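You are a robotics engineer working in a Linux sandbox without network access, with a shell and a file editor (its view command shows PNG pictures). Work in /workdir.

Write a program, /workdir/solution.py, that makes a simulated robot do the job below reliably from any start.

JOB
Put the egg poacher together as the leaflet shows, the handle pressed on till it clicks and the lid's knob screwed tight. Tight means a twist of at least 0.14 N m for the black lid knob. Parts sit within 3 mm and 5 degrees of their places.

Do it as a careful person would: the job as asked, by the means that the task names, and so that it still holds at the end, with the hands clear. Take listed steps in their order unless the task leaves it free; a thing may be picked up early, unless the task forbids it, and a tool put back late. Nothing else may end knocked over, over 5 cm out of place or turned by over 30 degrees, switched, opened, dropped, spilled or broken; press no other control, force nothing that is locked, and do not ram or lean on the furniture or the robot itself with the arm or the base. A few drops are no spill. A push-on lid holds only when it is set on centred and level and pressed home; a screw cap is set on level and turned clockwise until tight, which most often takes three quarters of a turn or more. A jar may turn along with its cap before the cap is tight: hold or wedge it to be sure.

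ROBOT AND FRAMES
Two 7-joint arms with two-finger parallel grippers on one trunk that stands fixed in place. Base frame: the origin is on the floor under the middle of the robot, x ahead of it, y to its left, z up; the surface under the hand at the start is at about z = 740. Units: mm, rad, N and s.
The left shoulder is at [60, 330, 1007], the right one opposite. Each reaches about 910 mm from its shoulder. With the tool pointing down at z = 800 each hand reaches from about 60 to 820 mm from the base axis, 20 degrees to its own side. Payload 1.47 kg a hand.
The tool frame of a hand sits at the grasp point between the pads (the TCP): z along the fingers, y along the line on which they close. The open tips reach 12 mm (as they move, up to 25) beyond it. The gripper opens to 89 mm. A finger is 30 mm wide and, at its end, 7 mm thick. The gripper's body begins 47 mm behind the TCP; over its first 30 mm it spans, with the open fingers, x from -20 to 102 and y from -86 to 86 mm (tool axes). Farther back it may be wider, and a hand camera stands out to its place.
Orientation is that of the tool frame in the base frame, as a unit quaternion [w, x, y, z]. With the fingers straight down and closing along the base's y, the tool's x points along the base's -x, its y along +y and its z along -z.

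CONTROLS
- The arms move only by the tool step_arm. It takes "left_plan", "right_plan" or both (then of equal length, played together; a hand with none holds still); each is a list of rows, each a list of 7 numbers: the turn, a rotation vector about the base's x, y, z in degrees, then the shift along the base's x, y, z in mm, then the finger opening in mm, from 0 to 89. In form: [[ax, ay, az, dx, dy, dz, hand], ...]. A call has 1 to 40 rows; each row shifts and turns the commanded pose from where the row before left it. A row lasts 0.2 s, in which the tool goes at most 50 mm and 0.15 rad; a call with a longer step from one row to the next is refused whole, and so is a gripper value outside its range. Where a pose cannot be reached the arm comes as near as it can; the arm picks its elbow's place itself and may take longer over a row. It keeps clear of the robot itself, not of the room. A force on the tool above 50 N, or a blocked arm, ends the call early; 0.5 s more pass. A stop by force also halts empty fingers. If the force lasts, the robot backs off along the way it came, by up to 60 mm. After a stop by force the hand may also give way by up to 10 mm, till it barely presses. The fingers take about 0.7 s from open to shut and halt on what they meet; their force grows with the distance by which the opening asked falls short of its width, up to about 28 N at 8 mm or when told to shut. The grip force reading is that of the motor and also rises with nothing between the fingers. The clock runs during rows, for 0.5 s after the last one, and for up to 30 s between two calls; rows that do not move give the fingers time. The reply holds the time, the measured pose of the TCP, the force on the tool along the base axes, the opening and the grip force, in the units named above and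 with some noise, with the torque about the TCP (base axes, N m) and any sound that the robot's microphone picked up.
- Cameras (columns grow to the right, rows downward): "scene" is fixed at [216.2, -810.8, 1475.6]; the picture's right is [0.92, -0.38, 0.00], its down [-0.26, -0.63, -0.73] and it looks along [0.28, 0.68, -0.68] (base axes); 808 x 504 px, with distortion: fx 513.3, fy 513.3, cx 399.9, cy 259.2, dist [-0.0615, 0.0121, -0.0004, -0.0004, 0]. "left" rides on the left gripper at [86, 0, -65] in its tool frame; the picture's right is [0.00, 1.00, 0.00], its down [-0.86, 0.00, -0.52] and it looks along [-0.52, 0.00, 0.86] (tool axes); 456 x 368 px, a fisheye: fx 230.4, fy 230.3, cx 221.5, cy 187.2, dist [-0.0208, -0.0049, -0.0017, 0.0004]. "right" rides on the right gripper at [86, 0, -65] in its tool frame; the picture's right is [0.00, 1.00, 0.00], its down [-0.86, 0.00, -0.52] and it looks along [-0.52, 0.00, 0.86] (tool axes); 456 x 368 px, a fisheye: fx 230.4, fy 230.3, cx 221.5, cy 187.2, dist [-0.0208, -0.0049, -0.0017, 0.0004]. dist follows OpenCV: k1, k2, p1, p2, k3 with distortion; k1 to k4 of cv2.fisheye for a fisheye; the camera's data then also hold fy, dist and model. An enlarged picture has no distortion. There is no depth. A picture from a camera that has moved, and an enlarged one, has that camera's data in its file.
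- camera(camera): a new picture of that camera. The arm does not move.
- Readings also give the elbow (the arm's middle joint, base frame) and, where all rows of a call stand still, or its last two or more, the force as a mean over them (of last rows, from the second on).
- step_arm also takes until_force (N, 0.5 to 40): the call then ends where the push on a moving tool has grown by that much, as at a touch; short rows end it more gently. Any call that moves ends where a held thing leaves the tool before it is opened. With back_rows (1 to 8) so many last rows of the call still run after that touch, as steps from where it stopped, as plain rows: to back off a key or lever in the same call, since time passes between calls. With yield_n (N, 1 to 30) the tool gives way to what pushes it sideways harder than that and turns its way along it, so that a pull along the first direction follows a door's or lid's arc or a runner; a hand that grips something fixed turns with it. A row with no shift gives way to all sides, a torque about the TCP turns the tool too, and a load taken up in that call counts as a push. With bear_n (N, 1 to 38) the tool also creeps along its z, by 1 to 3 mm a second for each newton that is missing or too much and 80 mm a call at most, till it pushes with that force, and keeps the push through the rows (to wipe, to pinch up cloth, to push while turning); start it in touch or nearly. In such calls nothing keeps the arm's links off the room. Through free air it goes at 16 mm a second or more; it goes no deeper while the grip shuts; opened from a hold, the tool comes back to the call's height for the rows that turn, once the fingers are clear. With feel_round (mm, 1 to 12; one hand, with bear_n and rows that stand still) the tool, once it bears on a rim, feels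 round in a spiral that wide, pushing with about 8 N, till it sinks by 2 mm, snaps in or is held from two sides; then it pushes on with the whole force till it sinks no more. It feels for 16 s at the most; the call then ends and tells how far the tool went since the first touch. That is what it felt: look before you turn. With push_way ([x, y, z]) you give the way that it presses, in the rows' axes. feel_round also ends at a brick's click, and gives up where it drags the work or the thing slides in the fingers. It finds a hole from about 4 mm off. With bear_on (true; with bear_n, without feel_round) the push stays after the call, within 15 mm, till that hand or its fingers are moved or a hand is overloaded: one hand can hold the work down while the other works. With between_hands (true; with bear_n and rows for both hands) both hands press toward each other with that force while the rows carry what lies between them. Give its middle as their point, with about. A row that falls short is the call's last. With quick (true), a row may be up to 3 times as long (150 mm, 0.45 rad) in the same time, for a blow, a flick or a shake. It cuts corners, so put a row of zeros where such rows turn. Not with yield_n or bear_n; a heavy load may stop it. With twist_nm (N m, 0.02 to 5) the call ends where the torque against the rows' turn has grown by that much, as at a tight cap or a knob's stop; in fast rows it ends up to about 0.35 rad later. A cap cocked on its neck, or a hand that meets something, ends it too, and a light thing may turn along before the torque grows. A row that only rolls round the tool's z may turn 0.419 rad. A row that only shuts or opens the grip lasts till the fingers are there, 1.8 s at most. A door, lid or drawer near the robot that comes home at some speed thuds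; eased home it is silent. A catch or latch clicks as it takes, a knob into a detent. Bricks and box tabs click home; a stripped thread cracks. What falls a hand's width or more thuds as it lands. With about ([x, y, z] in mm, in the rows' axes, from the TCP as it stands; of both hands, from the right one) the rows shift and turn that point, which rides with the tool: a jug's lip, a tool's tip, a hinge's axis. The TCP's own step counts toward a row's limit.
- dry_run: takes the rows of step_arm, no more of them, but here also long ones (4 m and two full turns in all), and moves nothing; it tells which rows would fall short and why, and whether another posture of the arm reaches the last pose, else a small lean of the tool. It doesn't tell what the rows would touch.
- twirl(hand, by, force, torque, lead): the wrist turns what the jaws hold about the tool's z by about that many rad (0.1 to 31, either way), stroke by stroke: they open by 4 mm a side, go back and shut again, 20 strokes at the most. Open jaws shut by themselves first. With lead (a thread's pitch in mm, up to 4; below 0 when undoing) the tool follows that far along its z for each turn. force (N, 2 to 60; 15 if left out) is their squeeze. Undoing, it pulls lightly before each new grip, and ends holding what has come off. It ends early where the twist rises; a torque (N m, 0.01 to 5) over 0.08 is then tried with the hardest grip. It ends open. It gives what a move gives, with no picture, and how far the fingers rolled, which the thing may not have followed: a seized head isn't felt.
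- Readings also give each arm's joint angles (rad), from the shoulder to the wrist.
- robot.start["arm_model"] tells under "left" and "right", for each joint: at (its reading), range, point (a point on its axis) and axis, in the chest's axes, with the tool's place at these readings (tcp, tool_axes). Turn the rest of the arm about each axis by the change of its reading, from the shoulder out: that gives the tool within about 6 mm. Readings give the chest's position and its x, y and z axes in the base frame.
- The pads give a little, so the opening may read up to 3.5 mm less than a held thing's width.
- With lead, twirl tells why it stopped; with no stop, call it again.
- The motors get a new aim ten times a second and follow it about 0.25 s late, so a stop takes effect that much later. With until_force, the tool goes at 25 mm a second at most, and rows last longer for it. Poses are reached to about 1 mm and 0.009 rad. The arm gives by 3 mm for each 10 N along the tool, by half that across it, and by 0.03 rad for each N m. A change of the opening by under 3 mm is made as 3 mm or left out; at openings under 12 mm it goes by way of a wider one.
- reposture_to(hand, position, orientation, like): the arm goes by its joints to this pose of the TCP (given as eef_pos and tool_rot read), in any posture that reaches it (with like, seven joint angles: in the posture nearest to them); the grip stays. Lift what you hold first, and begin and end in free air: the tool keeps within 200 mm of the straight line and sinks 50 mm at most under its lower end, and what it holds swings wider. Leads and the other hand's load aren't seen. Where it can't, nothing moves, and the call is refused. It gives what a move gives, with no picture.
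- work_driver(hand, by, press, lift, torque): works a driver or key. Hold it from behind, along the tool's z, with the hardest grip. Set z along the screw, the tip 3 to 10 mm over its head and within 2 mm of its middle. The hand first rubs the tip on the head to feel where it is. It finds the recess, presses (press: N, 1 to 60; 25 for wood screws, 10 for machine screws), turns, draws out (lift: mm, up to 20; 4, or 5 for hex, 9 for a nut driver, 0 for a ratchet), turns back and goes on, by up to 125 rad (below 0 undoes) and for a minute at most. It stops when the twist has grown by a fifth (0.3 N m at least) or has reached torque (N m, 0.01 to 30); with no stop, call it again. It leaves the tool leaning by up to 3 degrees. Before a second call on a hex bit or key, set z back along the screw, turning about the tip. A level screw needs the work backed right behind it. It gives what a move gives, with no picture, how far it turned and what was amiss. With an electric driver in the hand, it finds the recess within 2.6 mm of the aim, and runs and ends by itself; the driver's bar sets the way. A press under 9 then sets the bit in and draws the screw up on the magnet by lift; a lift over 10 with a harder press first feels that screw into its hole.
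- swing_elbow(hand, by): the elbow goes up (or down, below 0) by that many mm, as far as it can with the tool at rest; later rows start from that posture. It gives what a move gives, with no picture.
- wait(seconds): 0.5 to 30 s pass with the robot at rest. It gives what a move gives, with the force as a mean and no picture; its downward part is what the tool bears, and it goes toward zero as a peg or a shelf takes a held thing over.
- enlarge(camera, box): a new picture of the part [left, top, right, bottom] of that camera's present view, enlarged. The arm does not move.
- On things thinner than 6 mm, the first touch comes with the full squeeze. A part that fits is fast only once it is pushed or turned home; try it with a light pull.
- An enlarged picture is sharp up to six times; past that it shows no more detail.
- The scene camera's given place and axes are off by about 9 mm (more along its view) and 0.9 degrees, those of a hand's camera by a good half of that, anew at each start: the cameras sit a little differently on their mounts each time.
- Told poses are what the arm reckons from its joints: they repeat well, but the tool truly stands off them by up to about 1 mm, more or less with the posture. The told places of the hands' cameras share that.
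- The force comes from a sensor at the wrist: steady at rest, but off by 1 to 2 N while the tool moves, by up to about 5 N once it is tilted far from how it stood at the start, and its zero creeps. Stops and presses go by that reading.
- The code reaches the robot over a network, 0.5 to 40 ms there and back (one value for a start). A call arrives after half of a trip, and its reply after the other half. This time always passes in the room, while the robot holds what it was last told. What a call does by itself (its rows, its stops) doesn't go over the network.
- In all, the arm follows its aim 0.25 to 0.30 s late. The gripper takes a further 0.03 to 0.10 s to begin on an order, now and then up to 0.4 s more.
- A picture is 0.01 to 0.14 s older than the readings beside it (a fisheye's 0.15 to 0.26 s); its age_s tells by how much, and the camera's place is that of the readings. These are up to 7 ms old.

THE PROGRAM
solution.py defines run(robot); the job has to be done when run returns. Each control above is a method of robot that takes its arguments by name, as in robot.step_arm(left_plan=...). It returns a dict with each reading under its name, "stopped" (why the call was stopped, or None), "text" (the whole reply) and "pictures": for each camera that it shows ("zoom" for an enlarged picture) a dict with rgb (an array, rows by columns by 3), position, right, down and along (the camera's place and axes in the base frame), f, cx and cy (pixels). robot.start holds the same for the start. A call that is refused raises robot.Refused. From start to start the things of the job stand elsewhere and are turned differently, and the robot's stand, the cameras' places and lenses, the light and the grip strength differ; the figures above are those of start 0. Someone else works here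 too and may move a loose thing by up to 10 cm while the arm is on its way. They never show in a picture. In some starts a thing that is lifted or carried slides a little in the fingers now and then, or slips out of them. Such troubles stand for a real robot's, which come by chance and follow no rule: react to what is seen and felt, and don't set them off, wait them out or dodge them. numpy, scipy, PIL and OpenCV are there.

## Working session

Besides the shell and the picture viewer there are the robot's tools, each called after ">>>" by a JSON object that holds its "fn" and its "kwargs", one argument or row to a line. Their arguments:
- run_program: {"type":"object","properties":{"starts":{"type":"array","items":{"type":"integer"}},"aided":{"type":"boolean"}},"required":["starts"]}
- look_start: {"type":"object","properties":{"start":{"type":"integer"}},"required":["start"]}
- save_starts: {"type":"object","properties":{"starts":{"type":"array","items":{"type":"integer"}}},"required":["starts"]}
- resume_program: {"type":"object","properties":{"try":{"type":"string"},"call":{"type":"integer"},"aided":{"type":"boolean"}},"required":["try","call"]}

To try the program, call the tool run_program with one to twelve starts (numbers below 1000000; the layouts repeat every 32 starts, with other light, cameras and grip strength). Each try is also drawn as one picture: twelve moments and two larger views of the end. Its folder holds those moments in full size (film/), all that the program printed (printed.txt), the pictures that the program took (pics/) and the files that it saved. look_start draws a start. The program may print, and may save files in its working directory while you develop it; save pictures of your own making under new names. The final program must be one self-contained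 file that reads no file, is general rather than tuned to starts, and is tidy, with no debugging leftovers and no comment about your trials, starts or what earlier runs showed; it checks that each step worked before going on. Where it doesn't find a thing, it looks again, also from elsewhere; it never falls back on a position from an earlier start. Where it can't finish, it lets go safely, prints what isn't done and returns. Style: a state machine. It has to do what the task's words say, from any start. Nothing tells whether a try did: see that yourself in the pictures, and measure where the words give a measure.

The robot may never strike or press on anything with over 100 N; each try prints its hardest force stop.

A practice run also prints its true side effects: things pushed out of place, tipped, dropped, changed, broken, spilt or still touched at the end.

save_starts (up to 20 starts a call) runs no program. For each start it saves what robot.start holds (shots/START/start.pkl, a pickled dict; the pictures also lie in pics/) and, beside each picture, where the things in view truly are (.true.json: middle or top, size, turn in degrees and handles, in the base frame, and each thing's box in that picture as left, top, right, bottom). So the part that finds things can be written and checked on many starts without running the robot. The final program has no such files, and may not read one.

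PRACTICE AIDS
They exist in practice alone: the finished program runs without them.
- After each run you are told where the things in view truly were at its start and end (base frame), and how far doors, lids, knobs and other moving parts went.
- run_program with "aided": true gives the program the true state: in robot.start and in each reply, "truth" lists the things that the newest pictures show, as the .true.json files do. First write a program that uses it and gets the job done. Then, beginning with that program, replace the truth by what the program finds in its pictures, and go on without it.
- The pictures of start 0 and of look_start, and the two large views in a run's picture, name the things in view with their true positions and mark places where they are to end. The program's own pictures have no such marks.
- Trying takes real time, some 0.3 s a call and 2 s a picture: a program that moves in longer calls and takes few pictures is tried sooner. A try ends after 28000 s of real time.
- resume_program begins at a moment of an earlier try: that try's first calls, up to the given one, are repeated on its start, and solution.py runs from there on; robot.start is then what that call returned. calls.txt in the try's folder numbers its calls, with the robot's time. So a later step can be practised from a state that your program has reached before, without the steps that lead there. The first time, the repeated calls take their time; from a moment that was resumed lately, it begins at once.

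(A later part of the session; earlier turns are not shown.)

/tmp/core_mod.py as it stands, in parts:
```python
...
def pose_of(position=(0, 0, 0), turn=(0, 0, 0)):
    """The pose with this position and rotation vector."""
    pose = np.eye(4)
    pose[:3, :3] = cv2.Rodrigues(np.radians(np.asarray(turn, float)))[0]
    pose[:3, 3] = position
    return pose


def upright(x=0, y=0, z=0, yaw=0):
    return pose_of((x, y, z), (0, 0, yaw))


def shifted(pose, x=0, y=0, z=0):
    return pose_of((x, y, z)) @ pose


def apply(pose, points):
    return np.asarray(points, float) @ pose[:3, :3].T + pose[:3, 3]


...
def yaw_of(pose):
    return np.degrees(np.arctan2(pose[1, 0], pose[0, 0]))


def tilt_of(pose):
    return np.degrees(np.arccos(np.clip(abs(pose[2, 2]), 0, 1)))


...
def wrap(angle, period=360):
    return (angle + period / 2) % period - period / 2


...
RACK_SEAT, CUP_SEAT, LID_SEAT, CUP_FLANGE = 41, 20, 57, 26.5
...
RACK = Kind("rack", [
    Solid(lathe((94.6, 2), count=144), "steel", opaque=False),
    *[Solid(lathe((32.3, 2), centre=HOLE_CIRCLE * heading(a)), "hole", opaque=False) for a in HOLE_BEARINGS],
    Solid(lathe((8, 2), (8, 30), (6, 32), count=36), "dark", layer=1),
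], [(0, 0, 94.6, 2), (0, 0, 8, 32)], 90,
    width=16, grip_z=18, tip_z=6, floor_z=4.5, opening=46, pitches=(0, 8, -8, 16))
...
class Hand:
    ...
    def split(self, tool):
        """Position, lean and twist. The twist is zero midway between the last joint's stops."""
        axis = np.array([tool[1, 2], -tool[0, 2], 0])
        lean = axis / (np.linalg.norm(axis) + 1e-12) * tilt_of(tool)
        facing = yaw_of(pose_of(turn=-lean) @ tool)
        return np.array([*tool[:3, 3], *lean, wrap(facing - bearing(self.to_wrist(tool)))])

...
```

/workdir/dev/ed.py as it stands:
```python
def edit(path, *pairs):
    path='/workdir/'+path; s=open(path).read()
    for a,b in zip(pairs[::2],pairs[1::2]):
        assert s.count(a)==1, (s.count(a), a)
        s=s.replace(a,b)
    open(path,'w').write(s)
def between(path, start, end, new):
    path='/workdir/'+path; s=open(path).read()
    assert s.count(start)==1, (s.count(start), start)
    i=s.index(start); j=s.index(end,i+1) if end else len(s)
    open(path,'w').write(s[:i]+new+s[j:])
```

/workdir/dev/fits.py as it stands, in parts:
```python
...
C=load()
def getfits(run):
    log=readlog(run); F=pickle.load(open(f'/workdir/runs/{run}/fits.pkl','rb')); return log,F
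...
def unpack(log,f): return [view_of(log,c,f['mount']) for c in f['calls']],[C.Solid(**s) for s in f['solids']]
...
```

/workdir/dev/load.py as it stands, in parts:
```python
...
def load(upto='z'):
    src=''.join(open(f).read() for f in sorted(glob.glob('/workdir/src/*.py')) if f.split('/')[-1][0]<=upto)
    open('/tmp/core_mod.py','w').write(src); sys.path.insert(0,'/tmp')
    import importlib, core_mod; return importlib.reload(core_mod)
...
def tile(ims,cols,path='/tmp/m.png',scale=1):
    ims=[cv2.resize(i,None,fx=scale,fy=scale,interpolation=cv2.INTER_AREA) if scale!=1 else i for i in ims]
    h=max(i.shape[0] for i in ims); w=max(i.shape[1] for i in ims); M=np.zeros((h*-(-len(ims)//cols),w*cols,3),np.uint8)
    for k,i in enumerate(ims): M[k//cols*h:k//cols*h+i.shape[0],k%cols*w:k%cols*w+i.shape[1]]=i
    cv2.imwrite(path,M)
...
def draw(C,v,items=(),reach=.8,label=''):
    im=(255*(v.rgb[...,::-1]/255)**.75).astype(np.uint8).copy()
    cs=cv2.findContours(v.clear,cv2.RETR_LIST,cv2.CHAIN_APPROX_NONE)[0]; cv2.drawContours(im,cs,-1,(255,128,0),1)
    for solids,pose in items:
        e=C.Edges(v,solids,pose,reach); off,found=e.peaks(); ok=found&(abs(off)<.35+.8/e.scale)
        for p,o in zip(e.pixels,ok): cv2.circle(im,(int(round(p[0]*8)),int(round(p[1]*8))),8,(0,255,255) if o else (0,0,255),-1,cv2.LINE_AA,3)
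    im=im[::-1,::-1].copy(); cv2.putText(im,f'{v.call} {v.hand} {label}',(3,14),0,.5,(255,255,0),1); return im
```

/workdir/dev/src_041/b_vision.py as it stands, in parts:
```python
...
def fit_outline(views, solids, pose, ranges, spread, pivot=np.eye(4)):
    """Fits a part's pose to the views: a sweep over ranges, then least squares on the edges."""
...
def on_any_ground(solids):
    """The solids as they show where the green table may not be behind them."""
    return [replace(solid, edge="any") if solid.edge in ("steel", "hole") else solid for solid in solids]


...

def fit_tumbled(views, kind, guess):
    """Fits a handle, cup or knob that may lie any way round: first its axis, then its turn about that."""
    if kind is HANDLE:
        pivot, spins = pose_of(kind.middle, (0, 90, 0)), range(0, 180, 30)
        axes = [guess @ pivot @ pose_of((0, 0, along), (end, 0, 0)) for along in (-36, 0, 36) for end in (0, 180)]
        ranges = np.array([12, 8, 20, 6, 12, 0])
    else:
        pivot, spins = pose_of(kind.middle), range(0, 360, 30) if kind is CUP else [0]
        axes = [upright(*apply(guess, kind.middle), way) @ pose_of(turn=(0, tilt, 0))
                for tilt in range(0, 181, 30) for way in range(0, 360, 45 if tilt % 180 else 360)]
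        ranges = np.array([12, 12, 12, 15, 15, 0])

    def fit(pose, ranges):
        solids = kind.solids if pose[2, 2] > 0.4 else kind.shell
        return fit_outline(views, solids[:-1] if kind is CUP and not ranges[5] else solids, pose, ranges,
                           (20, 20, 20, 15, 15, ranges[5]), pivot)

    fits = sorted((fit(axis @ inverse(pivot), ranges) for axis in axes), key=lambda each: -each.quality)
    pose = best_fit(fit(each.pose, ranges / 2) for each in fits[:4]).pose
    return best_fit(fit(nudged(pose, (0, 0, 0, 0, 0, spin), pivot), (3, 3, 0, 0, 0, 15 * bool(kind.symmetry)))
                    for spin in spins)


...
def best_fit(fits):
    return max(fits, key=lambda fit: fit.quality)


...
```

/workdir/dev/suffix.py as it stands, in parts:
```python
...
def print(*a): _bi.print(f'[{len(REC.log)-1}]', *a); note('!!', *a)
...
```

>>> {"fn": "run_program", "kwargs": {
  "starts": [162,164,167,171,172,177],
  "aided": true
}}

```text
start 162: the program ran to its end; ended at 846 s after 524 calls; force stops 0; side effects: none; picture: runs/044_start162/film.png
truly, at the start (base frame, mm): steel poaching pan middle [596.0, -97.0, 772.0], turned -48.0 degrees; cup rack middle [511.0, -346.0, 756.0], turned -81.0 degrees; black poaching cup middle [739.0, 131.0, 761.0], turned -132.0 degrees; black poaching cup middle [712.0, 277.0, 761.0], turned 46.0 degrees; black poaching cup middle [573.0, 448.0, 761.0], turned -60.0 degrees; black poaching cup middle [473.0, 329.0, 761.0], turned 79.0 degrees; glass poacher lid middle [565.0, 155.0, 766.0], turned -90.0 degrees; black lid knob middle [726.0, -357.0, 754.0], turned 40.0 degrees; clip-on pan handle middle [753.0, -486.0, 749.0], turned 53.0 degrees
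truly, at the end (base frame, mm): steel poaching pan middle [597.0, -98.0, 772.0], turned -47.0 degrees; cup rack middle [581.0, -81.0, 797.0], turned -47.0 degrees; black poaching cup middle [580.0, -135.0, 781.0], turned -92.0 degrees; black poaching cup middle [636.0, -83.0, 781.0], turned -3.0 degrees; black poaching cup middle [527.0, -79.0, 781.0], turned 178.0 degrees; black poaching cup middle [585.0, -27.0, 781.0], turned 88.0 degrees; glass poacher lid middle [581.0, -80.0, 823.0], turned -109.0 degrees; black lid knob middle [581.0, -80.0, 853.0], turned 54.0 degrees; clip-on pan handle middle [716.0, -226.0, 799.0], turned -47.0 degrees
[138] SEAT_RACK: TEST DROP rack from 15
[202] SEAT_CUP: TEST DROP cup from 28
[258] SEAT_CUP: TEST DROP cup from 25
[364] SEAT_LID: TEST DROP lid from 17
[417] SET_KNOB: TEST DROP knob from 24
[524] The egg poacher is put together.
[524] end; cpu 58

start 164: the program ran to its end; ended at 838 s after 444 calls; force stops 0; side effects: none; picture: runs/044_start164/film.png
truly, at the start (base frame, mm): steel poaching pan middle [596.0, -47.0, 772.0], turned -48.0 degrees; cup rack middle [669.0, -316.0, 756.0], turned -96.0 degrees; black poaching cup middle [737.0, -10.0, 761.0], turned -9.0 degrees; black poaching cup middle [680.0, 217.0, 761.0], turned 12.0 degrees; black poaching cup middle [637.0, 495.0, 761.0], turned 55.0 degrees; black poaching cup middle [518.0, 408.0, 761.0], turned -3.0 degrees; glass poacher lid middle [483.0, 233.0, 766.0], turned -98.0 degrees; black lid knob middle [792.0, -149.0, 754.0], turned 65.0 degrees; clip-on pan handle middle [433.0, -504.0, 749.0], turned 154.0 degrees
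truly, at the end (base frame, mm): steel poaching pan middle [596.0, -48.0, 772.0], turned -47.0 degrees; cup rack middle [579.0, -28.0, 809.0], turned -47.0 degrees; black poaching cup middle [737.0, -10.0, 761.0], turned -9.0 degrees; black poaching cup middle [680.0, 217.0, 761.0], turned 12.0 degrees; black poaching cup middle [637.0, 495.0, 761.0], turned 55.0 degrees; black poaching cup middle [518.0, 408.0, 761.0], turned -3.0 degrees; glass poacher lid middle [483.0, 233.0, 766.0], turned -98.0 degrees; black lid knob middle [792.0, -149.0, 754.0], turned 65.0 degrees; clip-on pan handle middle [715.0, -177.0, 799.0], turned -47.0 degrees
[128] SEAT_RACK: TEST DROP rack from 23
[170] STAND_UP: the rack is not where it was expected
[218] STAND_UP: the rack is not where it was expected
[263] STAND_UP: the rack is not where it was expected
[306] STAND_UP: the rack is not where it was expected
[354] STAND_UP: the rack is not where it was expected
[396] STAND_UP: the rack is not where it was expected
[442] STAND_UP: the rack is not where it was expected
[444] Not done: the rack is not in; 4 of the cups are not in; the lid is not on; the knob is not on; the knob is not tight
[444] end; cpu 167

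start 167: the program ran to its end; ended at 1278 s after 757 calls; force stops 0; side effects: none; picture: runs/044_start167/film.png
truly, at the start (base frame, mm): steel poaching pan middle [596.0, -97.0, 772.0], turned -48.0 degrees; cup rack middle [475.0, -300.0, 756.0], turned -55.0 degrees; black poaching cup middle [711.0, 5.0, 761.0], turned -13.0 degrees; black poaching cup middle [797.0, 220.0, 761.0], turned 27.0 degrees; black poaching cup middle [695.0, 395.0, 761.0], turned -81.0 degrees; black poaching cup middle [487.0, 411.0, 761.0], turned -58.0 degrees; glass poacher lid middle [539.0, 181.0, 766.0], turned -103.0 degrees; black lid knob middle [769.0, -382.0, 754.0], turned 40.0 degrees; clip-on pan handle middle [678.0, -477.0, 749.0], turned -72.0 degrees
truly, at the end (base frame, mm): steel poaching pan middle [598.0, -96.0, 772.0], turned -49.0 degrees; cup rack middle [583.0, -77.0, 797.0], turned -49.0 degrees; black poaching cup middle [579.0, -131.0, 781.0], turned -94.0 degrees; black poaching cup middle [637.0, -82.0, 781.0], turned -4.0 degrees; black poaching cup middle [586.0, -24.0, 781.0], turned 86.0 degrees; black poaching cup middle [529.0, -74.0, 781.0], turned 175.0 degrees; glass poacher lid middle [583.0, -79.0, 823.0], turned -120.0 degrees; black lid knob middle [583.0, -79.0, 853.0], turned -40.0 degrees; clip-on pan handle middle [712.0, -228.0, 799.0], turned -50.0 degrees
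[147] SEAT_RACK: TEST DROP rack from 19
[213] SEAT_CUP: TEST DROP cup from 19
[257] SEAT_CUP: the cup is not where it was expected
[270] STAND_UP: the cup is not where it was expected
[321] SEAT_CUP: TEST DROP cup from 34
[466] SEAT_LID: TEST DROP lid from 29
[527] SET_KNOB: TEST DROP knob from 19
[570] STAND_UP: the knob is not where it was expected
[610] CHECK_SEAT: the knob is not where it was expected
[757] The egg poacher is put together.
[757] end; cpu 138

start 171: the program ran to its end; ended at 877 s after 508 calls; force stops 0; side effects: none; picture: runs/044_start171/film.png
truly, at the start (base frame, mm): steel poaching pan middle [642.0, 40.0, 772.0], turned -46.0 degrees; cup rack middle [501.0, -171.0, 756.0], turned -89.0 degrees; black poaching cup middle [765.0, 217.0, 761.0], turned -15.0 degrees; black poaching cup middle [756.0, 396.0, 761.0], turned -84.0 degrees; black poaching cup middle [723.0, 542.0, 761.0], turned 150.0 degrees; black poaching cup middle [497.0, 561.0, 761.0], turned -145.0 degrees; glass poacher lid middle [585.0, 322.0, 766.0], turned -98.0 degrees; black lid knob middle [690.0, -230.0, 754.0], turned -11.0 degrees; clip-on pan handle middle [774.0, -421.0, 749.0], turned -47.0 degrees
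truly, at the end (base frame, mm): steel poaching pan middle [643.0, 41.0, 772.0], turned -45.0 degrees; cup rack middle [627.0, 57.0, 797.0], turned -45.0 degrees; black poaching cup middle [682.0, 57.0, 781.0], turned 0.0 degrees; black poaching cup middle [627.0, 4.0, 781.0], turned -90.0 degrees; black poaching cup middle [626.0, 110.0, 781.0], turned 91.0 degrees; black poaching cup middle [573.0, 55.0, 781.0], turned -180.0 degrees; glass poacher lid middle [628.0, 57.0, 823.0], turned -118.0 degrees; black lid knob middle [628.0, 57.0, 853.0], turned -3.0 degrees; clip-on pan handle middle [767.0, -83.0, 799.0], turned -45.0 degrees
[122] SEAT_RACK: TEST DROP rack from 20
[184] SEAT_CUP: TEST DROP cup from 29
[248] SEAT_CUP: TEST DROP cup from 22
[348] SEAT_LID: TEST DROP lid from 30
[404] SET_KNOB: TEST DROP knob from 24
[508] The egg poacher is put together.
[508] end; cpu 56

start 172: the program ran to its end; ended at 962 s after 584 calls; force stops 0; side effects: none; picture: runs/044_start172/film.png
truly, at the start (base frame, mm): steel poaching pan middle [600.0, 29.0, 772.0], turned 180.0 degrees; cup rack middle [453.0, -224.0, 756.0], turned 63.0 degrees; black poaching cup middle [801.0, 267.0, 761.0], turned 60.0 degrees; black poaching cup middle [877.0, 414.0, 761.0], turned 116.0 degrees; black poaching cup middle [720.0, 443.0, 761.0], turned 10.0 degrees; black poaching cup middle [551.0, 454.0, 761.0], turned 125.0 degrees; glass poacher lid middle [597.0, 258.0, 766.0], turned -93.0 degrees; black lid knob middle [750.0, -264.0, 754.0], turned -1.0 degrees; clip-on pan handle middle [676.0, -443.0, 749.0], turned 26.0 degrees
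truly, at the end (base frame, mm): steel poaching pan middle [604.0, 29.0, 772.0], turned -180.0 degrees; cup rack middle [628.0, 29.0, 797.0], turned 90.0 degrees; black poaching cup middle [589.0, 67.0, 781.0], turned 135.0 degrees; black poaching cup middle [665.0, -8.0, 781.0], turned -46.0 degrees; black poaching cup middle [589.0, -9.0, 781.0], turned -133.0 degrees; black poaching cup middle [665.0, 67.0, 781.0], turned 45.0 degrees; glass poacher lid middle [629.0, 30.0, 823.0], turned -126.0 degrees; black lid knob middle [629.0, 30.0, 853.0], turned 27.0 degrees; clip-on pan handle middle [429.0, 29.0, 799.0], turned 180.0 degrees
[139] SEAT_RACK: TEST DROP rack from 33
[197] SEAT_CUP: TEST DROP cup from 31
[254] SEAT_CUP: TEST DROP cup from 28
[420] SEAT_LID: TEST DROP lid from 20
[477] SET_KNOB: TEST DROP knob from 26
[584] The egg poacher is put together.
[584] end; cpu 73

start 177: the program ran to its end; ended at 916 s after 568 calls; force stops 0; side effects: none; picture: runs/044_start177/film.png
truly, at the start (base frame, mm): steel poaching pan middle [583.0, -7.0, 772.0], turned -46.0 degrees; cup rack middle [430.0, -142.0, 756.0], turned -84.0 degrees; black poaching cup middle [736.0, 92.0, 761.0], turned 1.0 degrees; black poaching cup middle [731.0, 294.0, 761.0], turned -114.0 degrees; black poaching cup middle [886.0, 413.0, 761.0], turned -37.0 degrees; black poaching cup middle [487.0, 470.0, 761.0], turned -179.0 degrees; glass poacher lid middle [541.0, 287.0, 766.0], turned -79.0 degrees; black lid knob middle [674.0, -290.0, 754.0], turned -116.0 degrees; clip-on pan handle middle [749.0, -389.0, 749.0], turned -3.0 degrees
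truly, at the end (base frame, mm): steel poaching pan middle [582.0, -5.0, 772.0], turned -44.0 degrees; cup rack middle [566.0, 12.0, 797.0], turned -44.0 degrees; black poaching cup middle [620.0, 12.0, 781.0], turned 0.0 degrees; black poaching cup middle [512.0, 9.0, 781.0], turned -180.0 degrees; black poaching cup middle [568.0, -43.0, 781.0], turned -89.0 degrees; black poaching cup middle [567.0, 66.0, 781.0], turned 93.0 degrees; glass poacher lid middle [567.0, 12.0, 823.0], turned -108.0 degrees; black lid knob middle [567.0, 12.0, 853.0], turned -114.0 degrees; clip-on pan handle middle [707.0, -127.0, 799.0], turned -44.0 degrees
[140] SEAT_RACK: TEST DROP rack from 26
[196] SEAT_CUP: TEST DROP cup from 16
[266] SEAT_CUP: TEST DROP cup from 18
[403] SEAT_LID: TEST DROP lid from 18
[462] SET_KNOB: TEST DROP knob from 35
[568] The egg poacher is put together.
[568] end; cpu 61
```

```bash
cd /workdir/runs; for r in 164; do echo == $r; sed -n '/== SEAT_RACK/,$p' 044_start$r/notes.txt | grep -v "== RECOVER\|== SURVEY" | sed 's/map \[\[.*\[(.pan/map (pan/' | cut -c1-210 | head -40; done; echo; sed -n '/TEST DROP knob/,$p' 044_start167/notes.txt | grep -v "== RECOVER\|== SURVEY" | sed 's/map \[\[.*\[(.pan/map (pan/' | cut -c1-210 | head -40
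```

```text
== 164
[108] == SEAT_RACK
[112]   fit#7 inspect rack q 0.83 n 688 moved [-2.4  1.4  0. ] [ 0.  0. -1.] err [-0.6 -1.2  0. ] yaw -0.0
[112] rack direct 0.1 right f280 p0 a0 s0 -> [579. -31.] yaw 132
[114]   fit#8 measure_pan pan q 0.88 n 371 moved [1.2 1.8 0. ] [0.  0.  0.8] err [0.7 0.5 0. ] yaw -0.7
[117]   fit#9 confirm rack q 0.87 n 601 moved [-0.1  0.1  0. ] [ 0.   0.  -0.1] err [-0.7 -1.4  0. ] yaw -0.1
[122]   fit#10 measure_load rack q 0.91 n 406 moved [-1.2 -0.4 -0.1] [-0.1  0.   0.1] err [-0.3 -0.8  0.1] yaw 0.0
[124]   fit#11 measure_load rack q 0.89 n 399 moved [0.8 0.6 0.1] [ 0.2 -0.3  0.1] err [-0.3 -0.8  0.2] yaw 0.4
[125]   fit#12 confirm_pan pan q 0.90 n 199 moved [-3.2 -0.7  0. ] [0.  0.  0.1] err [-1.9  2.5  0. ] yaw -0.6
[128] !! SEAT_RACK: TEST DROP rack from 23
[156] tilted [('cup rack', [579.0, -28.0, 809.0], 14)]
[156] map (pan', 580, -30), ('lid', 485, 235), ('cup', 520, 410), ('cup', 638, 498), ('cup', 682, 220), ('cup', 738, -10), ('knob', 790, -145)]
[158]   fit#13 measure_pan pan q 0.87 n 268 moved [1.7 0.8 0. ] [ 0.   0.  -0.7] err [1.5 0.  0. ] yaw -0.7
[160]   fit#14 measure_seated pan q 0.80 n 215 moved [-0.4 -1.2  0. ] [ 0.  0. -0.] err [ 0.3 -0.5  0. ] yaw -0.7
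[160]   fit#15 measure_seated rack q 0.30 n 549 moved [-5.4 -1.   0. ] [0.  0.  6.5] err [ -1.6   0.6 -12. ] yaw 5.8 tilt 14/0
[160] astray rack 0.27 (array([585., -30., 740.]), 1, 'err [  6.   -2.3 -53.4] yaw 37.0 tilt 14/1')
[160] == STAND_UP
[170]   fit#16 inspect_doubtful rack q 0.22 n 424 moved [ 1.2 -0.3  0.7] [-0.5  1.1 13.2] err [ -6.7  -4.2 -30.6] yaw -9.6 tilt 14/8
[170] !! STAND_UP: the rack is not where it was expected
[203] tilted [('cup rack', [579.0, -28.0, 809.0], 14)]
[203] map (pan', 582, -30), ('lid', 485, 232), ('cup', 682, 218), ('cup', 640, 498), ('cup', 520, 408), ('cup', 738, -10), ('knob', 792, -150)]
[205]   fit#17 measure_pan pan q 0.83 n 281 moved [ 0.1 -0.8  0. ] [0.  0.  0.2] err [1.7 0.1 0. ] yaw -0.8
[207]   fit#18 measure_seated pan q 0.82 n 223 moved [-0.7 -1.6  0. ] [0.  0.  0.1] err [ 0.1 -0.5  0. ] yaw -0.7
[207]   fit#19 measure_seated rack q 0.30 n 549 moved [-4.9 -1.8  0. ] [0.  0.  7.3] err [ -1.7  -0.2 -12. ] yaw 6.5 tilt 14/0
[207] astray rack 0.28 (array([585., -25., 740.]), 1, 'err [  6.1   2.8 -53.4] yaw -13.0 tilt 14/1')
[207] == STAND_UP
[218]   fit#20 inspect_doubtful rack q 0.24 n 571 moved [ 0.3 -0.2  0.8] [ -0.5   1.5 -24.7] err [  6.7   4.  -51.6] yaw -37.8 tilt 14/3
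[218] !! STAND_UP: the rack is not where it was expected
[248] tilted [('cup rack', [579.0, -28.0, 809.0], 14)]
[248] map (pan', 582, -30), ('lid', 485, 235), ('cup', 682, 220), ('cup', 520, 410), ('cup', 640, 498), ('cup', 738, -10), ('knob', 792, -150)]
[250]   fit#21 measure_pan pan q 0.83 n 293 moved [ 0.3 -1.3  0. ] [0.  0.  0.4] err [ 1.5 -0.4  0. ] yaw -0.6
[252]   fit#22 measure_seated pan q 0.80 n 215 moved [-0.9 -1.1  0. ] [ 0.   0.  -0.1] err [ 0.1 -0.5  0. ] yaw -0.7
[252]   fit#23 measure_seated rack q 0.32 n 549 moved [-4.7 -1.7  0. ] [0.  0.  7.7] err [ -1.6  -0.8 -12. ] yaw 7.1 tilt 14/0
[252] astray rack 0.28 (array([585., -25., 740.]), 1, 'err [  6.1   2.8 -53.4] yaw -13.0 tilt 14/1')
[252] == STAND_UP
[263]   fit#24 inspect_doubtful rack q 0.21 n 593 moved [ 0.1 -1.4 -0.4] [-0.6 -0.4 22.4] err [  4.8   2.1 -20.5] yaw -20.2 tilt 14/16
[263] !! STAND_UP: the rack is not where it was expected
[291] tilted [('cup rack', [579.0, -28.0, 809.0], 14)]
[291] map (pan', 580, -30), ('lid', 485, 235), ('cup', 520, 410), ('cup', 638, 498), ('cup', 682, 220), ('cup', 738, -10), ('knob', 790, -145)]
[293]   fit#25 measure_pan pan q 0.83 n 305 moved [1.7 0.9 0. ] [ 0.   0.  -0.7] err [1.5 0.1 0. ] yaw -0.7
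[295]   fit#26 measure_seated pan q 0.81 n 215 moved [-0.6 -1.4  0. ] [ 0.  0. -0.] err [ 0.1 -0.5  0. ] yaw -0.7

[527] !! SET_KNOB: TEST DROP knob from 19
[555] tilted [('black poaching cup', [580.0, -27.0, 783.0], 4)]
[555] map (pan', 580, -80)]
[557]   fit#77 measure_pan pan q 0.98 n 284 moved [1.6 2.  0. ] [ 0.   0.  -1.3] err [2.5 1.  0. ] yaw -0.3
[559]   fit#78 measure_seated knob q 0.53 n 95 moved [-0.6 -1.5  0. ] [ 0.  0. -0.] err [ 0.1  0.7 -3. ]
[559] astray knob 0.5 (array([ 555., -135.,  806.]), 7, 'err [-24.4 -54.6 -36.6] tilt 0/7')
[559] == STAND_UP
[570]   fit#79 inspect_doubtful knob q 0.24 n 518 moved [ 1.   0.4 -0.1] [-0.6  0.6 -0. ] err [-13.2 -69.8 -45.3] tilt 0/52
[570] !! STAND_UP: the knob is not where it was expected
[604] tilted [('black poaching cup', [580.0, -27.0, 783.0], 4)]
[604] map (pan', 582, -80)]
[606]   fit#80 measure_pan pan q 0.97 n 303 moved [0.1 0.3 0. ] [ 0.   0.  -0.3] err [2.7 0.9 0. ] yaw -0.3
[608]   fit#81 measure_seated knob q 0.99 n 95 moved [-1.1 -1.8  0. ] [0. 0. 0.] err [-0.2  0.7 -3. ]
[608] == CHECK_SEAT
[610]   fit#82 measure_seated knob q 0.61 n 95 moved [-0.1  0.3  0. ] [0. 0. 0.] err [-0.  1. -3.]
[610] !! CHECK_SEAT: the knob is not where it was expected
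[612] == STAND_UP
[622]   fit#83 inspect_doubtful knob q 0.75 n 450 moved [ 0. -0. -0.] [-0. -0.  0.] err [0.7 1.  0.4]
[622] rests as knob 0 [582. -80. 842.] 1 [0.25, -0.0]
[622] knob relay 0.1 right f165 p0 a0 s0 -> [430.  30.] yaw -150
[622] knob rescue w38 right f165 p0 a0 s0 -> [430.  30.] yaw -150
[625]   fit#84 confirm knob q 0.79 n 117 moved [0.1 0.3 0. ] [0. 0. 0.] err [0.9 1.1 0.4]
[630]   fit#85 measure_load knob q 1.00 n 76 moved [0.2 1.4 0.2] [-0.1 -0.6  0. ] err [1.5 0.6 1.4]
[633]   fit#86 measure_load knob q 1.00 n 76 moved [-0.8 -0.3  0. ] [-0.1 -0.3  0. ] err [0.8 0.8 1. ] tilt 1/0
[635] put at 0.6
[668] tilted [('black poaching cup', [580.0, -27.0, 784.0], 4)]
[668] map (pan', 580, -80), ('knob', 430, 30)]
[668] == SET_KNOB
[676]   fit#87 inspect knob q 1.00 n 95 moved [-2.5 -0.2  0. ] [ 0.   0.  -1.5] err [-1.5 -0.2  0. ]
[676] knob direct 0.1 right f100 p0 a0 s0 -> [580. -80.] yaw -16
[680]   fit#88 measure_pan pan q 0.94 n 378 moved [0.4 1.7 0. ] [ 0.   0.  -1.2] err [1.4 1.7 0. ] yaw -0.2
[682]   fit#89 confirm knob q 1.00 n 112 moved [3.2 1.2 0. ] [0. 0. 0.] err [1.7 0.9 0. ]
[687]   fit#90 measure_load knob q 1.00 n 75 moved [1.1 0.6 0.5] [-0.1 -0.   0. ] err [1.3 1.2 0.6]
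[689]   fit#91 measure_load knob q 1.00 n 75 moved [0.1 0.4 0.2] [0. 0. 0.] err [1.5 1.  0.6]
[690]   fit#92 confirm lid q 0.97 n 101 moved [ 1.1 -0.4  0. ] [ 0.  0. -0.] err [1.4 1.2 0.7]
[695] touch True [0.8 0.4 3.7]
[698] == SCREW_KNOB
[700]   fit#93 confirm lid q 0.93 n 125 moved [0.8 0.3 0. ] [ 0.  0. -0.] err [0.7 0.9 0.7]
[708] bear 6 False F [-0.8 -1.   6. ] T [0.29 0.11 0.01] z 135.7 tw -150
[717] bear 6 False F [-2.4 -2.8  5.9] T [0.14 0.3  0.03] z 135.3 tw -150
```

```bash
cd /workdir/runs; sed -n '/TEST DROP cup from 34/,/TEST DROP knob/p' 044_start167/notes.txt | grep -v "== RECOVER\|== SURVEY" | sed 's/map \[\[.*\[(.pan/map (pan/' | cut -c1-210 | grep -v "measure_load\|measure_pan\|confirm"; cd ../dev; python3 fits.py 044_start164:15,16 -c 3; python3 - <<'EOF'
import pickle,numpy as np
log=pickle.load(open('/workdir/runs/044_start167/log.pkl','rb'))
last=None
for i,(n,k,r) in enumerate(log):
    if r.get('pictures') and r.get('truth'):
        s=[(t['name'][-6:],np.round(t['centre'],0).tolist(),t['tilt'],round(t['yaw'])) for t in r['truth'] if ('cup' in t['name'] or 'lid' in t['name']) and np.hypot(t['centre'][0]-581,t['centre'][1]+27)<15 ]
        if s and s!=last: print(i,s); last=s
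EOF
```

```text
[321] !! SEAT_CUP: TEST DROP cup from 34
[348] tilted [('black poaching cup', [580.0, -27.0, 784.0], 5)]
[348] map (pan', 580, -80), ('lid', 538, 180), ('cup', 795, 220), ('cup', 710, 5), ('knob', 770, -378)]
[352]   fit#38 measure_seated cup q 0.12 n 299 moved [0. 0. 0.] [ 0.   0.  -0.1] err [ 54.1 -55.8  -2.4] yaw 146.6 tilt 5/0
[354]   fit#39 measure_seated cup q 0.95 n 298 moved [-0.  0.  0.] [0.  0.  1.2] err [ 0.7  0.5 -2.4] yaw -2.0 tilt 5/0
[354] == CHECK_SEAT
[356]   fit#40 measure_seated cup q 0.94 n 299 moved [0. 0. 0.] [0.  0.  0.4] err [ 0.8  0.3 -2.4] yaw -1.7 tilt 5/0
[356] cup off by [3.3 1.4]
[356] == SEAT_CUP
[362]   fit#41 inspect cup q 1.00 n 298 moved [-0. -0.  0.] [ 0.   0.  -0.8] err [-1.7 -0.3  0.6] yaw 0.2
[362] cup direct inf None
[362] cup relay 1.8 right f45 p10 a0 s0 -> [430.   0.] yaw -60
[376] put at -0.9
[381]   fit#45 inspect cup q 1.00 n 299 moved [-0.  0.  0.] [0.  0.  0.2] err [0.5 0.5 0.6] yaw 0.2
[381] cup direct 0.4 right f180 p0 a0 s0 -> [ 579. -133.] yaw -92
[397] put at 4.5
[400] == CHECK_SEAT
[402]   fit#51 measure_seated cup q 0.95 n 298 moved [-0.  0.  0.] [0.  0.  0.1] err [1.6 1.5 0.6] yaw -0.1
[402] cup off by [0.7 0.1]
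[402] == SEAT_CUP
[407]   fit#52 inspect cup q 0.92 n 298 moved [-0. -0.  0.] [ 0.   0.  -0.1] err [-2.  -1.2  0.6] yaw -0.1
[407] cup direct inf None
[407] cup relay 2.2 left f345 p20 a0 s0 -> [430.  30.] yaw 30
[419] put at -0.8
[424]   fit#56 inspect cup q 1.00 n 299 moved [-0. -0.  0.] [ 0.   0.  -0.2] err [-1.8 -0.   0.6] yaw -0.2
[424] cup direct 1.3 right f0 p0 a0 s0 -> [635. -81.] yaw -2
[442] put at 6.3
[445] == CHECK_SEAT
[447]   fit#62 measure_seated cup q 0.98 n 299 moved [-0. -0.  0.] [0.  0.  0.2] err [1.3 0.7 0.6] yaw -0.1
[447] cup off by [1.2 0.2]
[447] == SEAT_LID
[450]   fit#63 inspect lid q 0.94 n 218 moved [-0.2 -0.2  0. ] [ 0.   0.  -0.7] err [-1.7 -1.2  0.7]
[450] lid direct 0.0 left f320 p0 a0 s0 -> [581. -80.] yaw -17
[466] !! SEAT_LID: TEST DROP lid from 29
[498] tilted [('black poaching cup', [580.0, -27.0, 783.0], 4)]
[498] map (pan', 580, -80), ('knob', 772, -380)]
[504]   fit#69 measure_seated lid q 0.96 n 140 moved [-0.8 -0.1  0. ] [ 0.  0. -0.] err [0.3 1.6 0.7]
[504] == CHECK_SEAT
[506]   fit#70 measure_seated lid q 0.96 n 140 moved [ 0.1 -0.   0. ] [ 0.  0. -0.] err [0.3 1.5 0.7]
[506] lid off by [0.7 0. ]
[506] == SET_KNOB
[510]   fit#71 inspect knob q 1.00 n 95 moved [-2.1 -1.3  0. ] [ 0.   0.  -0.2] err [1.4 0.7 0. ]
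[510] knob direct 3.3 right f320 p0 a0 s0 -> [582. -80.] yaw 43
[527] !! SET_KNOB: TEST DROP knob from 19
317 [('ng cup', [581.0, -29.0, 844.0], 0, 88)]
326 [('ng cup', [580.0, -27.0, 784.0], 5, 88)]
402 [('ng cup', [580.0, -27.0, 783.0], 4, 88)]
630 [('ng cup', [580.0, -27.0, 784.0], 4, 88)]
```

View /tmp/m.png

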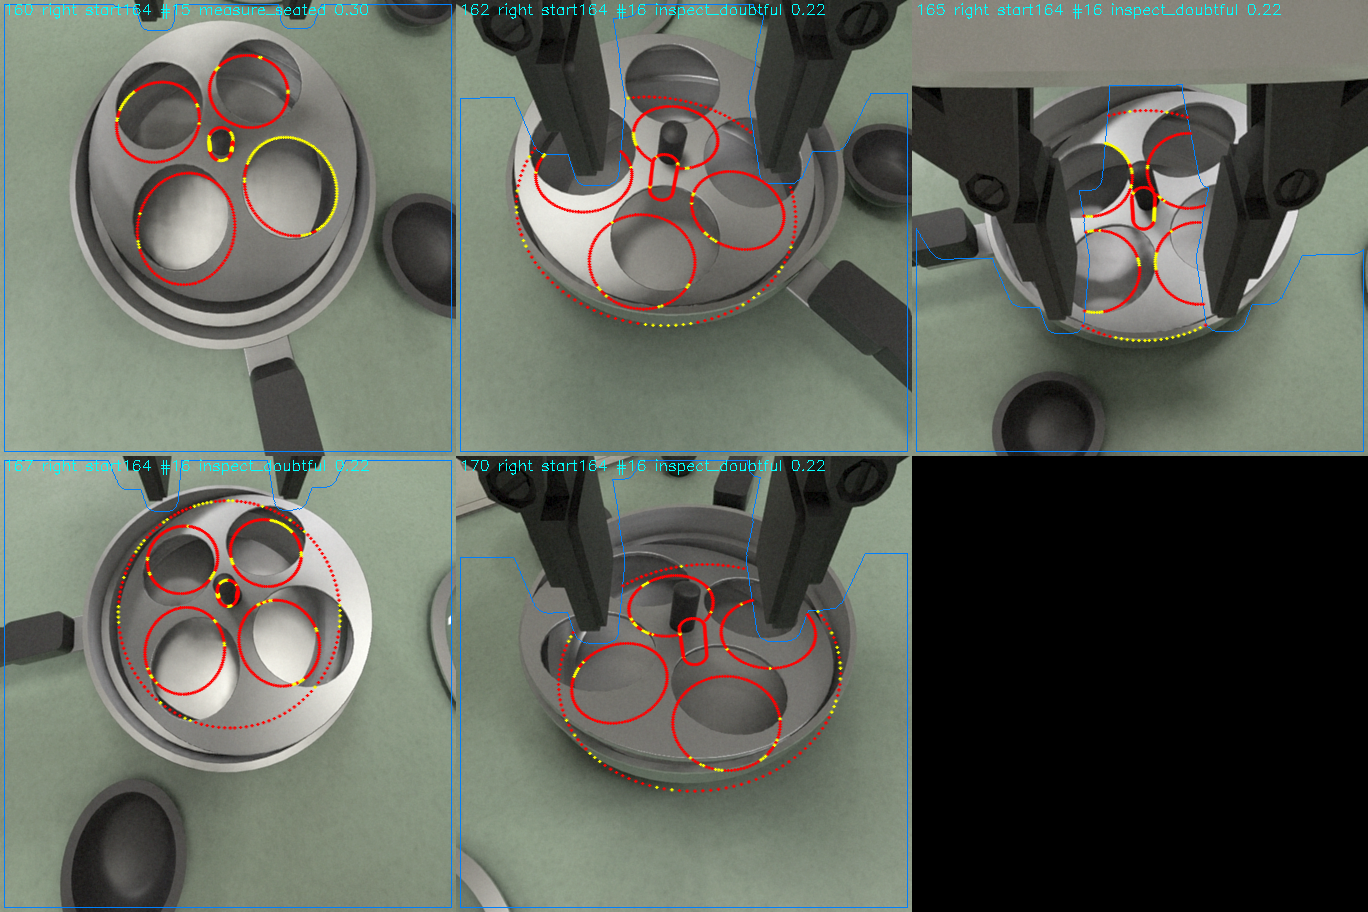

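```bash
cd /workdir/dev; cat load.py; cat t_tumble.py | head -40; grep -h "cup off by" ../runs/0[234]*/notes.txt | python3 -c "
import sys,re,numpy as np
d=np.array([[float(x) for x in re.findall(r'[\d.]+',l.split('by')[1])] for l in sys.stdin])
print(len(d),np.percentile(d[:,0],[50,90,95,99,100]),np.sort(d[:,0])[-25:]); print(np.percentile(d[:,1],[50,90,95,99]))"
```

```text
import glob,types,sys
def load(upto='z'):
    src=''.join(open(f).read() for f in sorted(glob.glob('/workdir/src/*.py')) if f.split('/')[-1][0]<=upto)
    open('/tmp/core_mod.py','w').write(src); sys.path.insert(0,'/tmp')
    import importlib, core_mod; return importlib.reload(core_mod)
import pickle,cv2,numpy as np
def readlog(run):
    log=pickle.load(open(f'/workdir/runs/{run}/log.pkl','rb'))
    for _,_,r in log:
        for p in (r.get('pictures') or {}).values(): p['rgb']=cv2.imdecode(p['rgb'],1)
    return log
def views(C,log,cams=None):
    """list of (call, hand, View, truth)"""
    from scipy.spatial.transform import Rotation
    cams=cams or {h:C.Camera() for h in('left','right')}; out=[]; rd=None
    for i,(name,k,r) in enumerate(log):
        if 'left_eef_pos' in r: rd=r
        for key,p in (r.get('pictures') or {}).items():
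            h=k.get('camera',key)
            if h=='scene': continue
            q=rd[h+'_tool_rot']; T=C.pose_of(rd[h+'_eef_pos']); T[:3,:3]=Rotation.from_quat([*q[1:],q[0]]).as_matrix()
            v=C.View(p,cams[h],T,rd[h+'_opening']); v.rgb=p['rgb']; v.call=i; v.hand=h; v.truth=r.get('truth'); out.append(v)
    return out
def tile(ims,cols,path='/tmp/m.png',scale=1):
    ims=[cv2.resize(i,None,fx=scale,fy=scale,interpolation=cv2.INTER_AREA) if scale!=1 else i for i in ims]
    h=max(i.shape[0] for i in ims); w=max(i.shape[1] for i in ims); M=np.zeros((h*-(-len(ims)//cols),w*cols,3),np.uint8)
    for k,i in enumerate(ims): M[k//cols*h:k//cols*h+i.shape[0],k%cols*w:k%cols*w+i.shape[1]]=i
    cv2.imwrite(path,M)
def mapimg(M,z=10): return (np.dstack([M.layer(z),M.layer(z,1),M.layer(z)])[::-1,::-1]*255).astype(np.uint8)
def draw(C,v,items=(),reach=.8,label=''):
    im=(255*(v.rgb[...,::-1]/255)**.75).astype(np.uint8).copy()
    cs=cv2.findContours(v.clear,cv2.RETR_LIST,cv2.CHAIN_APPROX_NONE)[0]; cv2.drawContours(im,cs,-1,(255,128,0),1)
    for solids,pose in items:
        e=C.Edges(v,solids,pose,reach); off,found=e.peaks(); ok=found&(abs(off)<.35+.8/e.scale)
        for p,o in zip(e.pixels,ok): cv2.circle(im,(int(round(p[0]*8)),int(round(p[1]*8))),8,(0,255,255) if o else (0,0,255),-1,cv2.LINE_AA,3)
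    im=im[::-1,::-1].copy(); cv2.putText(im,f'{v.call} {v.hand} {label}',(3,14),0,.5,(255,255,0),1); return im
from fits import *
import time,glob,re,os
np.set_printoptions(precision=1,suppress=True,linewidth=200)
K={'cup':C.CUP,'knob':C.KNOB,'handle':C.HANDLE}; N={'cup':'poaching cup','knob':'knob','handle':'handle'}
def cases(globs):
    for d in sorted(sum([glob.glob('/workdir/runs/'+g) for g in globs],[])):
        if not os.path.exists(d+'/fits.pkl') or 'inspect_doubtful' not in open(d+'/notes.txt').read(): continue
        run=d.split('/')[-1]; log,F=getfits(run)
        for i,f in enumerate(F):
            if f['who']=='inspect_doubtful' and f['kind'] in K: yield run,i,f,unpack(log,f)[0]
if __name__=='__main__':
  ims=[]
  for run,i,f,V in cases(sys.argv[2:]):
    kind=K[f['kind']]; t0=time.time()
    guess=f['start']
    if kind is C.HANDLE and run<'035':
        t=min((t for v in V for t in v.truth if 'handle' in t['name']),key=lambda t:np.linalg.norm(t['centre']-C.apply(guess,kind.middle)),default=None)
        if t is None or np.linalg.norm(t['centre']-C.apply(guess,kind.middle))>60: continue
        guess=C.upright(*(t['centre']+np.random.uniform(-8,8,3)),t['yaw']+4)@C.pose_of(turn=(0,25*(t['centre'][2]>780),0))@C.pose_of(-kind.middle)
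    elif len(V)==2 and abs(np.ptp(np.vstack([s['points'] for s in f['solids']]),axis=0)-np.ptp(kind.points,axis=0)).max()>1: guess=C.upright(*guess[:3,3])
    fit=C.fit_tumbled(V,kind,guess)
    if kind is C.HANDLE: fit.pose=C.find_slot(V,fit.pose); print(C.find_slot.last,end=" ")
    c=C.apply(fit.pose,kind.middle)
    T=[t for v in V for t in v.truth or [] if N[kind.name] in t['name']]
    t=min(T,key=lambda t:np.linalg.norm(t['centre']-c)) if T else dict(centre=c*0,tilt=-1,yaw=0)
    print(run,i,kind.name,len(V),f'{time.time()-t0:.0f}s q {fit.quality:.2f} (was {f["q"]:.2f}) err',c-t['centre'],'tilt',round(np.degrees(np.arccos(fit.pose[2,2].clip(-1,1)))),t['tilt'],'yaw',round(C.wrap(C.yaw_of(fit.pose)-t['yaw'])) if kind.symmetry else '',flush=True)
    ims.append(draw(C,V[0],[(kind.solids,fit.pose)],label=f'{run} {i} {fit.quality:.2f}'))
  tile(ims,5,sys.argv[1],.7)
532 [  1.     19.99   22.79   54.848 282.2  ] [ 23.1  23.4  24.   24.2  24.2  24.2  24.3  24.5  24.9  25.1  25.2  25.2
  25.4  26.1  34.4  34.6  34.7  37.3  41.6  60.8  64.5  65.7 239.  270.8
 282.2]
[ 0.4   32.07  36.945 86.222]
```

```bash
cd /workdir/dev; grep -h -B1 "cup off by" ../runs/0{29,30,31,32,42,43}*/notes.txt | grep -A1 measure_seated | grep "off by" | python3 -c "
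import sys,re,numpy as np
d=np.array([[float(x) for x in re.findall(r'[\d.]+',l.split('by')[1])] for l in sys.stdin])
print(len(d),np.percentile(d[:,0],[50,90,95,99,100]),np.sort(d[:,0])[-25:]); print(np.percentile(d[:,1],[50,90,95,99]))"
cat > tmp_e.py <<'EOF'
from ed import *
edit('src/b_vision.py',
'''def fit_tumbled(views''','''def fit_wedged(views, pan):
    """Fits the rack where it lies askew in the pan: first its post, then its turn about that."""
    pose, post, solids = shifted(pan, z=RACK_SEAT + 10), pose_of(RACK.middle), on_any_ground(RACK.solids)
    for reach in (25, 8):
        pose = fit_outline(views, solids[-1:], pose, (reach, reach, reach, 0, 0, 0), (20, 20, 20, 9, 9, 0), post).pose
    for turns in (range(0, 90, 10), [0]):
        fit = best_fit(fit_outline(views, solids, pose @ upright(yaw=yaw), (0, 0, 0, 14, 14, 6),
                                   (5, 5, 5, 10, 10, 10), post) for yaw in turns)
        pose = fit.pose
    return fit


def fit_tumbled(views''')
EOF
python3 tmp_e.py
cat > t_wedged.py <<'EOF'
from fits import *
import time,sys
np.set_printoptions(precision=1,suppress=True,linewidth=200)
ims=[]
for run in sys.argv[1:]:
  log,F=getfits(run)
  for i,f in enumerate(F):
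    if f['kind']=='pan': pan=f['pose']
    if f['who']=='inspect_doubtful' and f['kind']=='rack':
        V=unpack(log,f)[0]; t0=time.time()
        fit=C.fit_wedged(V,pan)
        t=[t for v in V for t in v.truth if 'rack' in t['name']][0]
        print(run,i,f'{time.time()-t0:.0f}s q {fit.quality:.2f} was {f["q"]:.2f}',C.apply(fit.pose,C.RACK.middle)-t['centre'],round(C.tilt_of(fit.pose)),t['tilt'],round(C.wrap(C.yaw_of(fit.pose)-t['yaw'],90)),flush=True)
        if len(ims)<8: ims+=[draw(C,v,[(C.on_any_ground(C.RACK.solids),fit.pose)]) for v in V]
tile(ims,4,'/tmp/m.png',.9)
EOF
python3 t_wedged.py 044_start164
```

```text
173 [0.8   1.4   1.6   1.956 2.3  ] [1.3 1.3 1.3 1.3 1.4 1.4 1.4 1.4 1.4 1.5 1.5 1.5 1.5 1.5 1.6 1.6 1.6 1.6
 1.7 1.7 1.7 1.7 1.9 2.1 2.3]
[0.3   0.88  1.44  2.736]
044_start164 16 6s q 0.90 was 0.22 [-0.1 -1.2  0.8] 14 14 0
044_start164 20 6s q 0.90 was 0.24 [-0.2 -1.2  0.9] 14 14 0
044_start164 24 7s q 0.90 was 0.21 [-0.2 -1.1  0.9] 14 14 0
044_start164 28 7s q 0.87 was 0.19 [-0.1 -1.2  0.8] 14 14 0
044_start164 32 7s q 0.90 was 0.21 [-0.2 -1.1  0.8] 14 14 0
044_start164 36 7s q 0.89 was 0.23 [-0.2 -1.2  0.9] 14 14 0
044_start164 40 7s q 0.90 was 0.23 [-0.1 -1.1  1. ] 14 14 -1
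```

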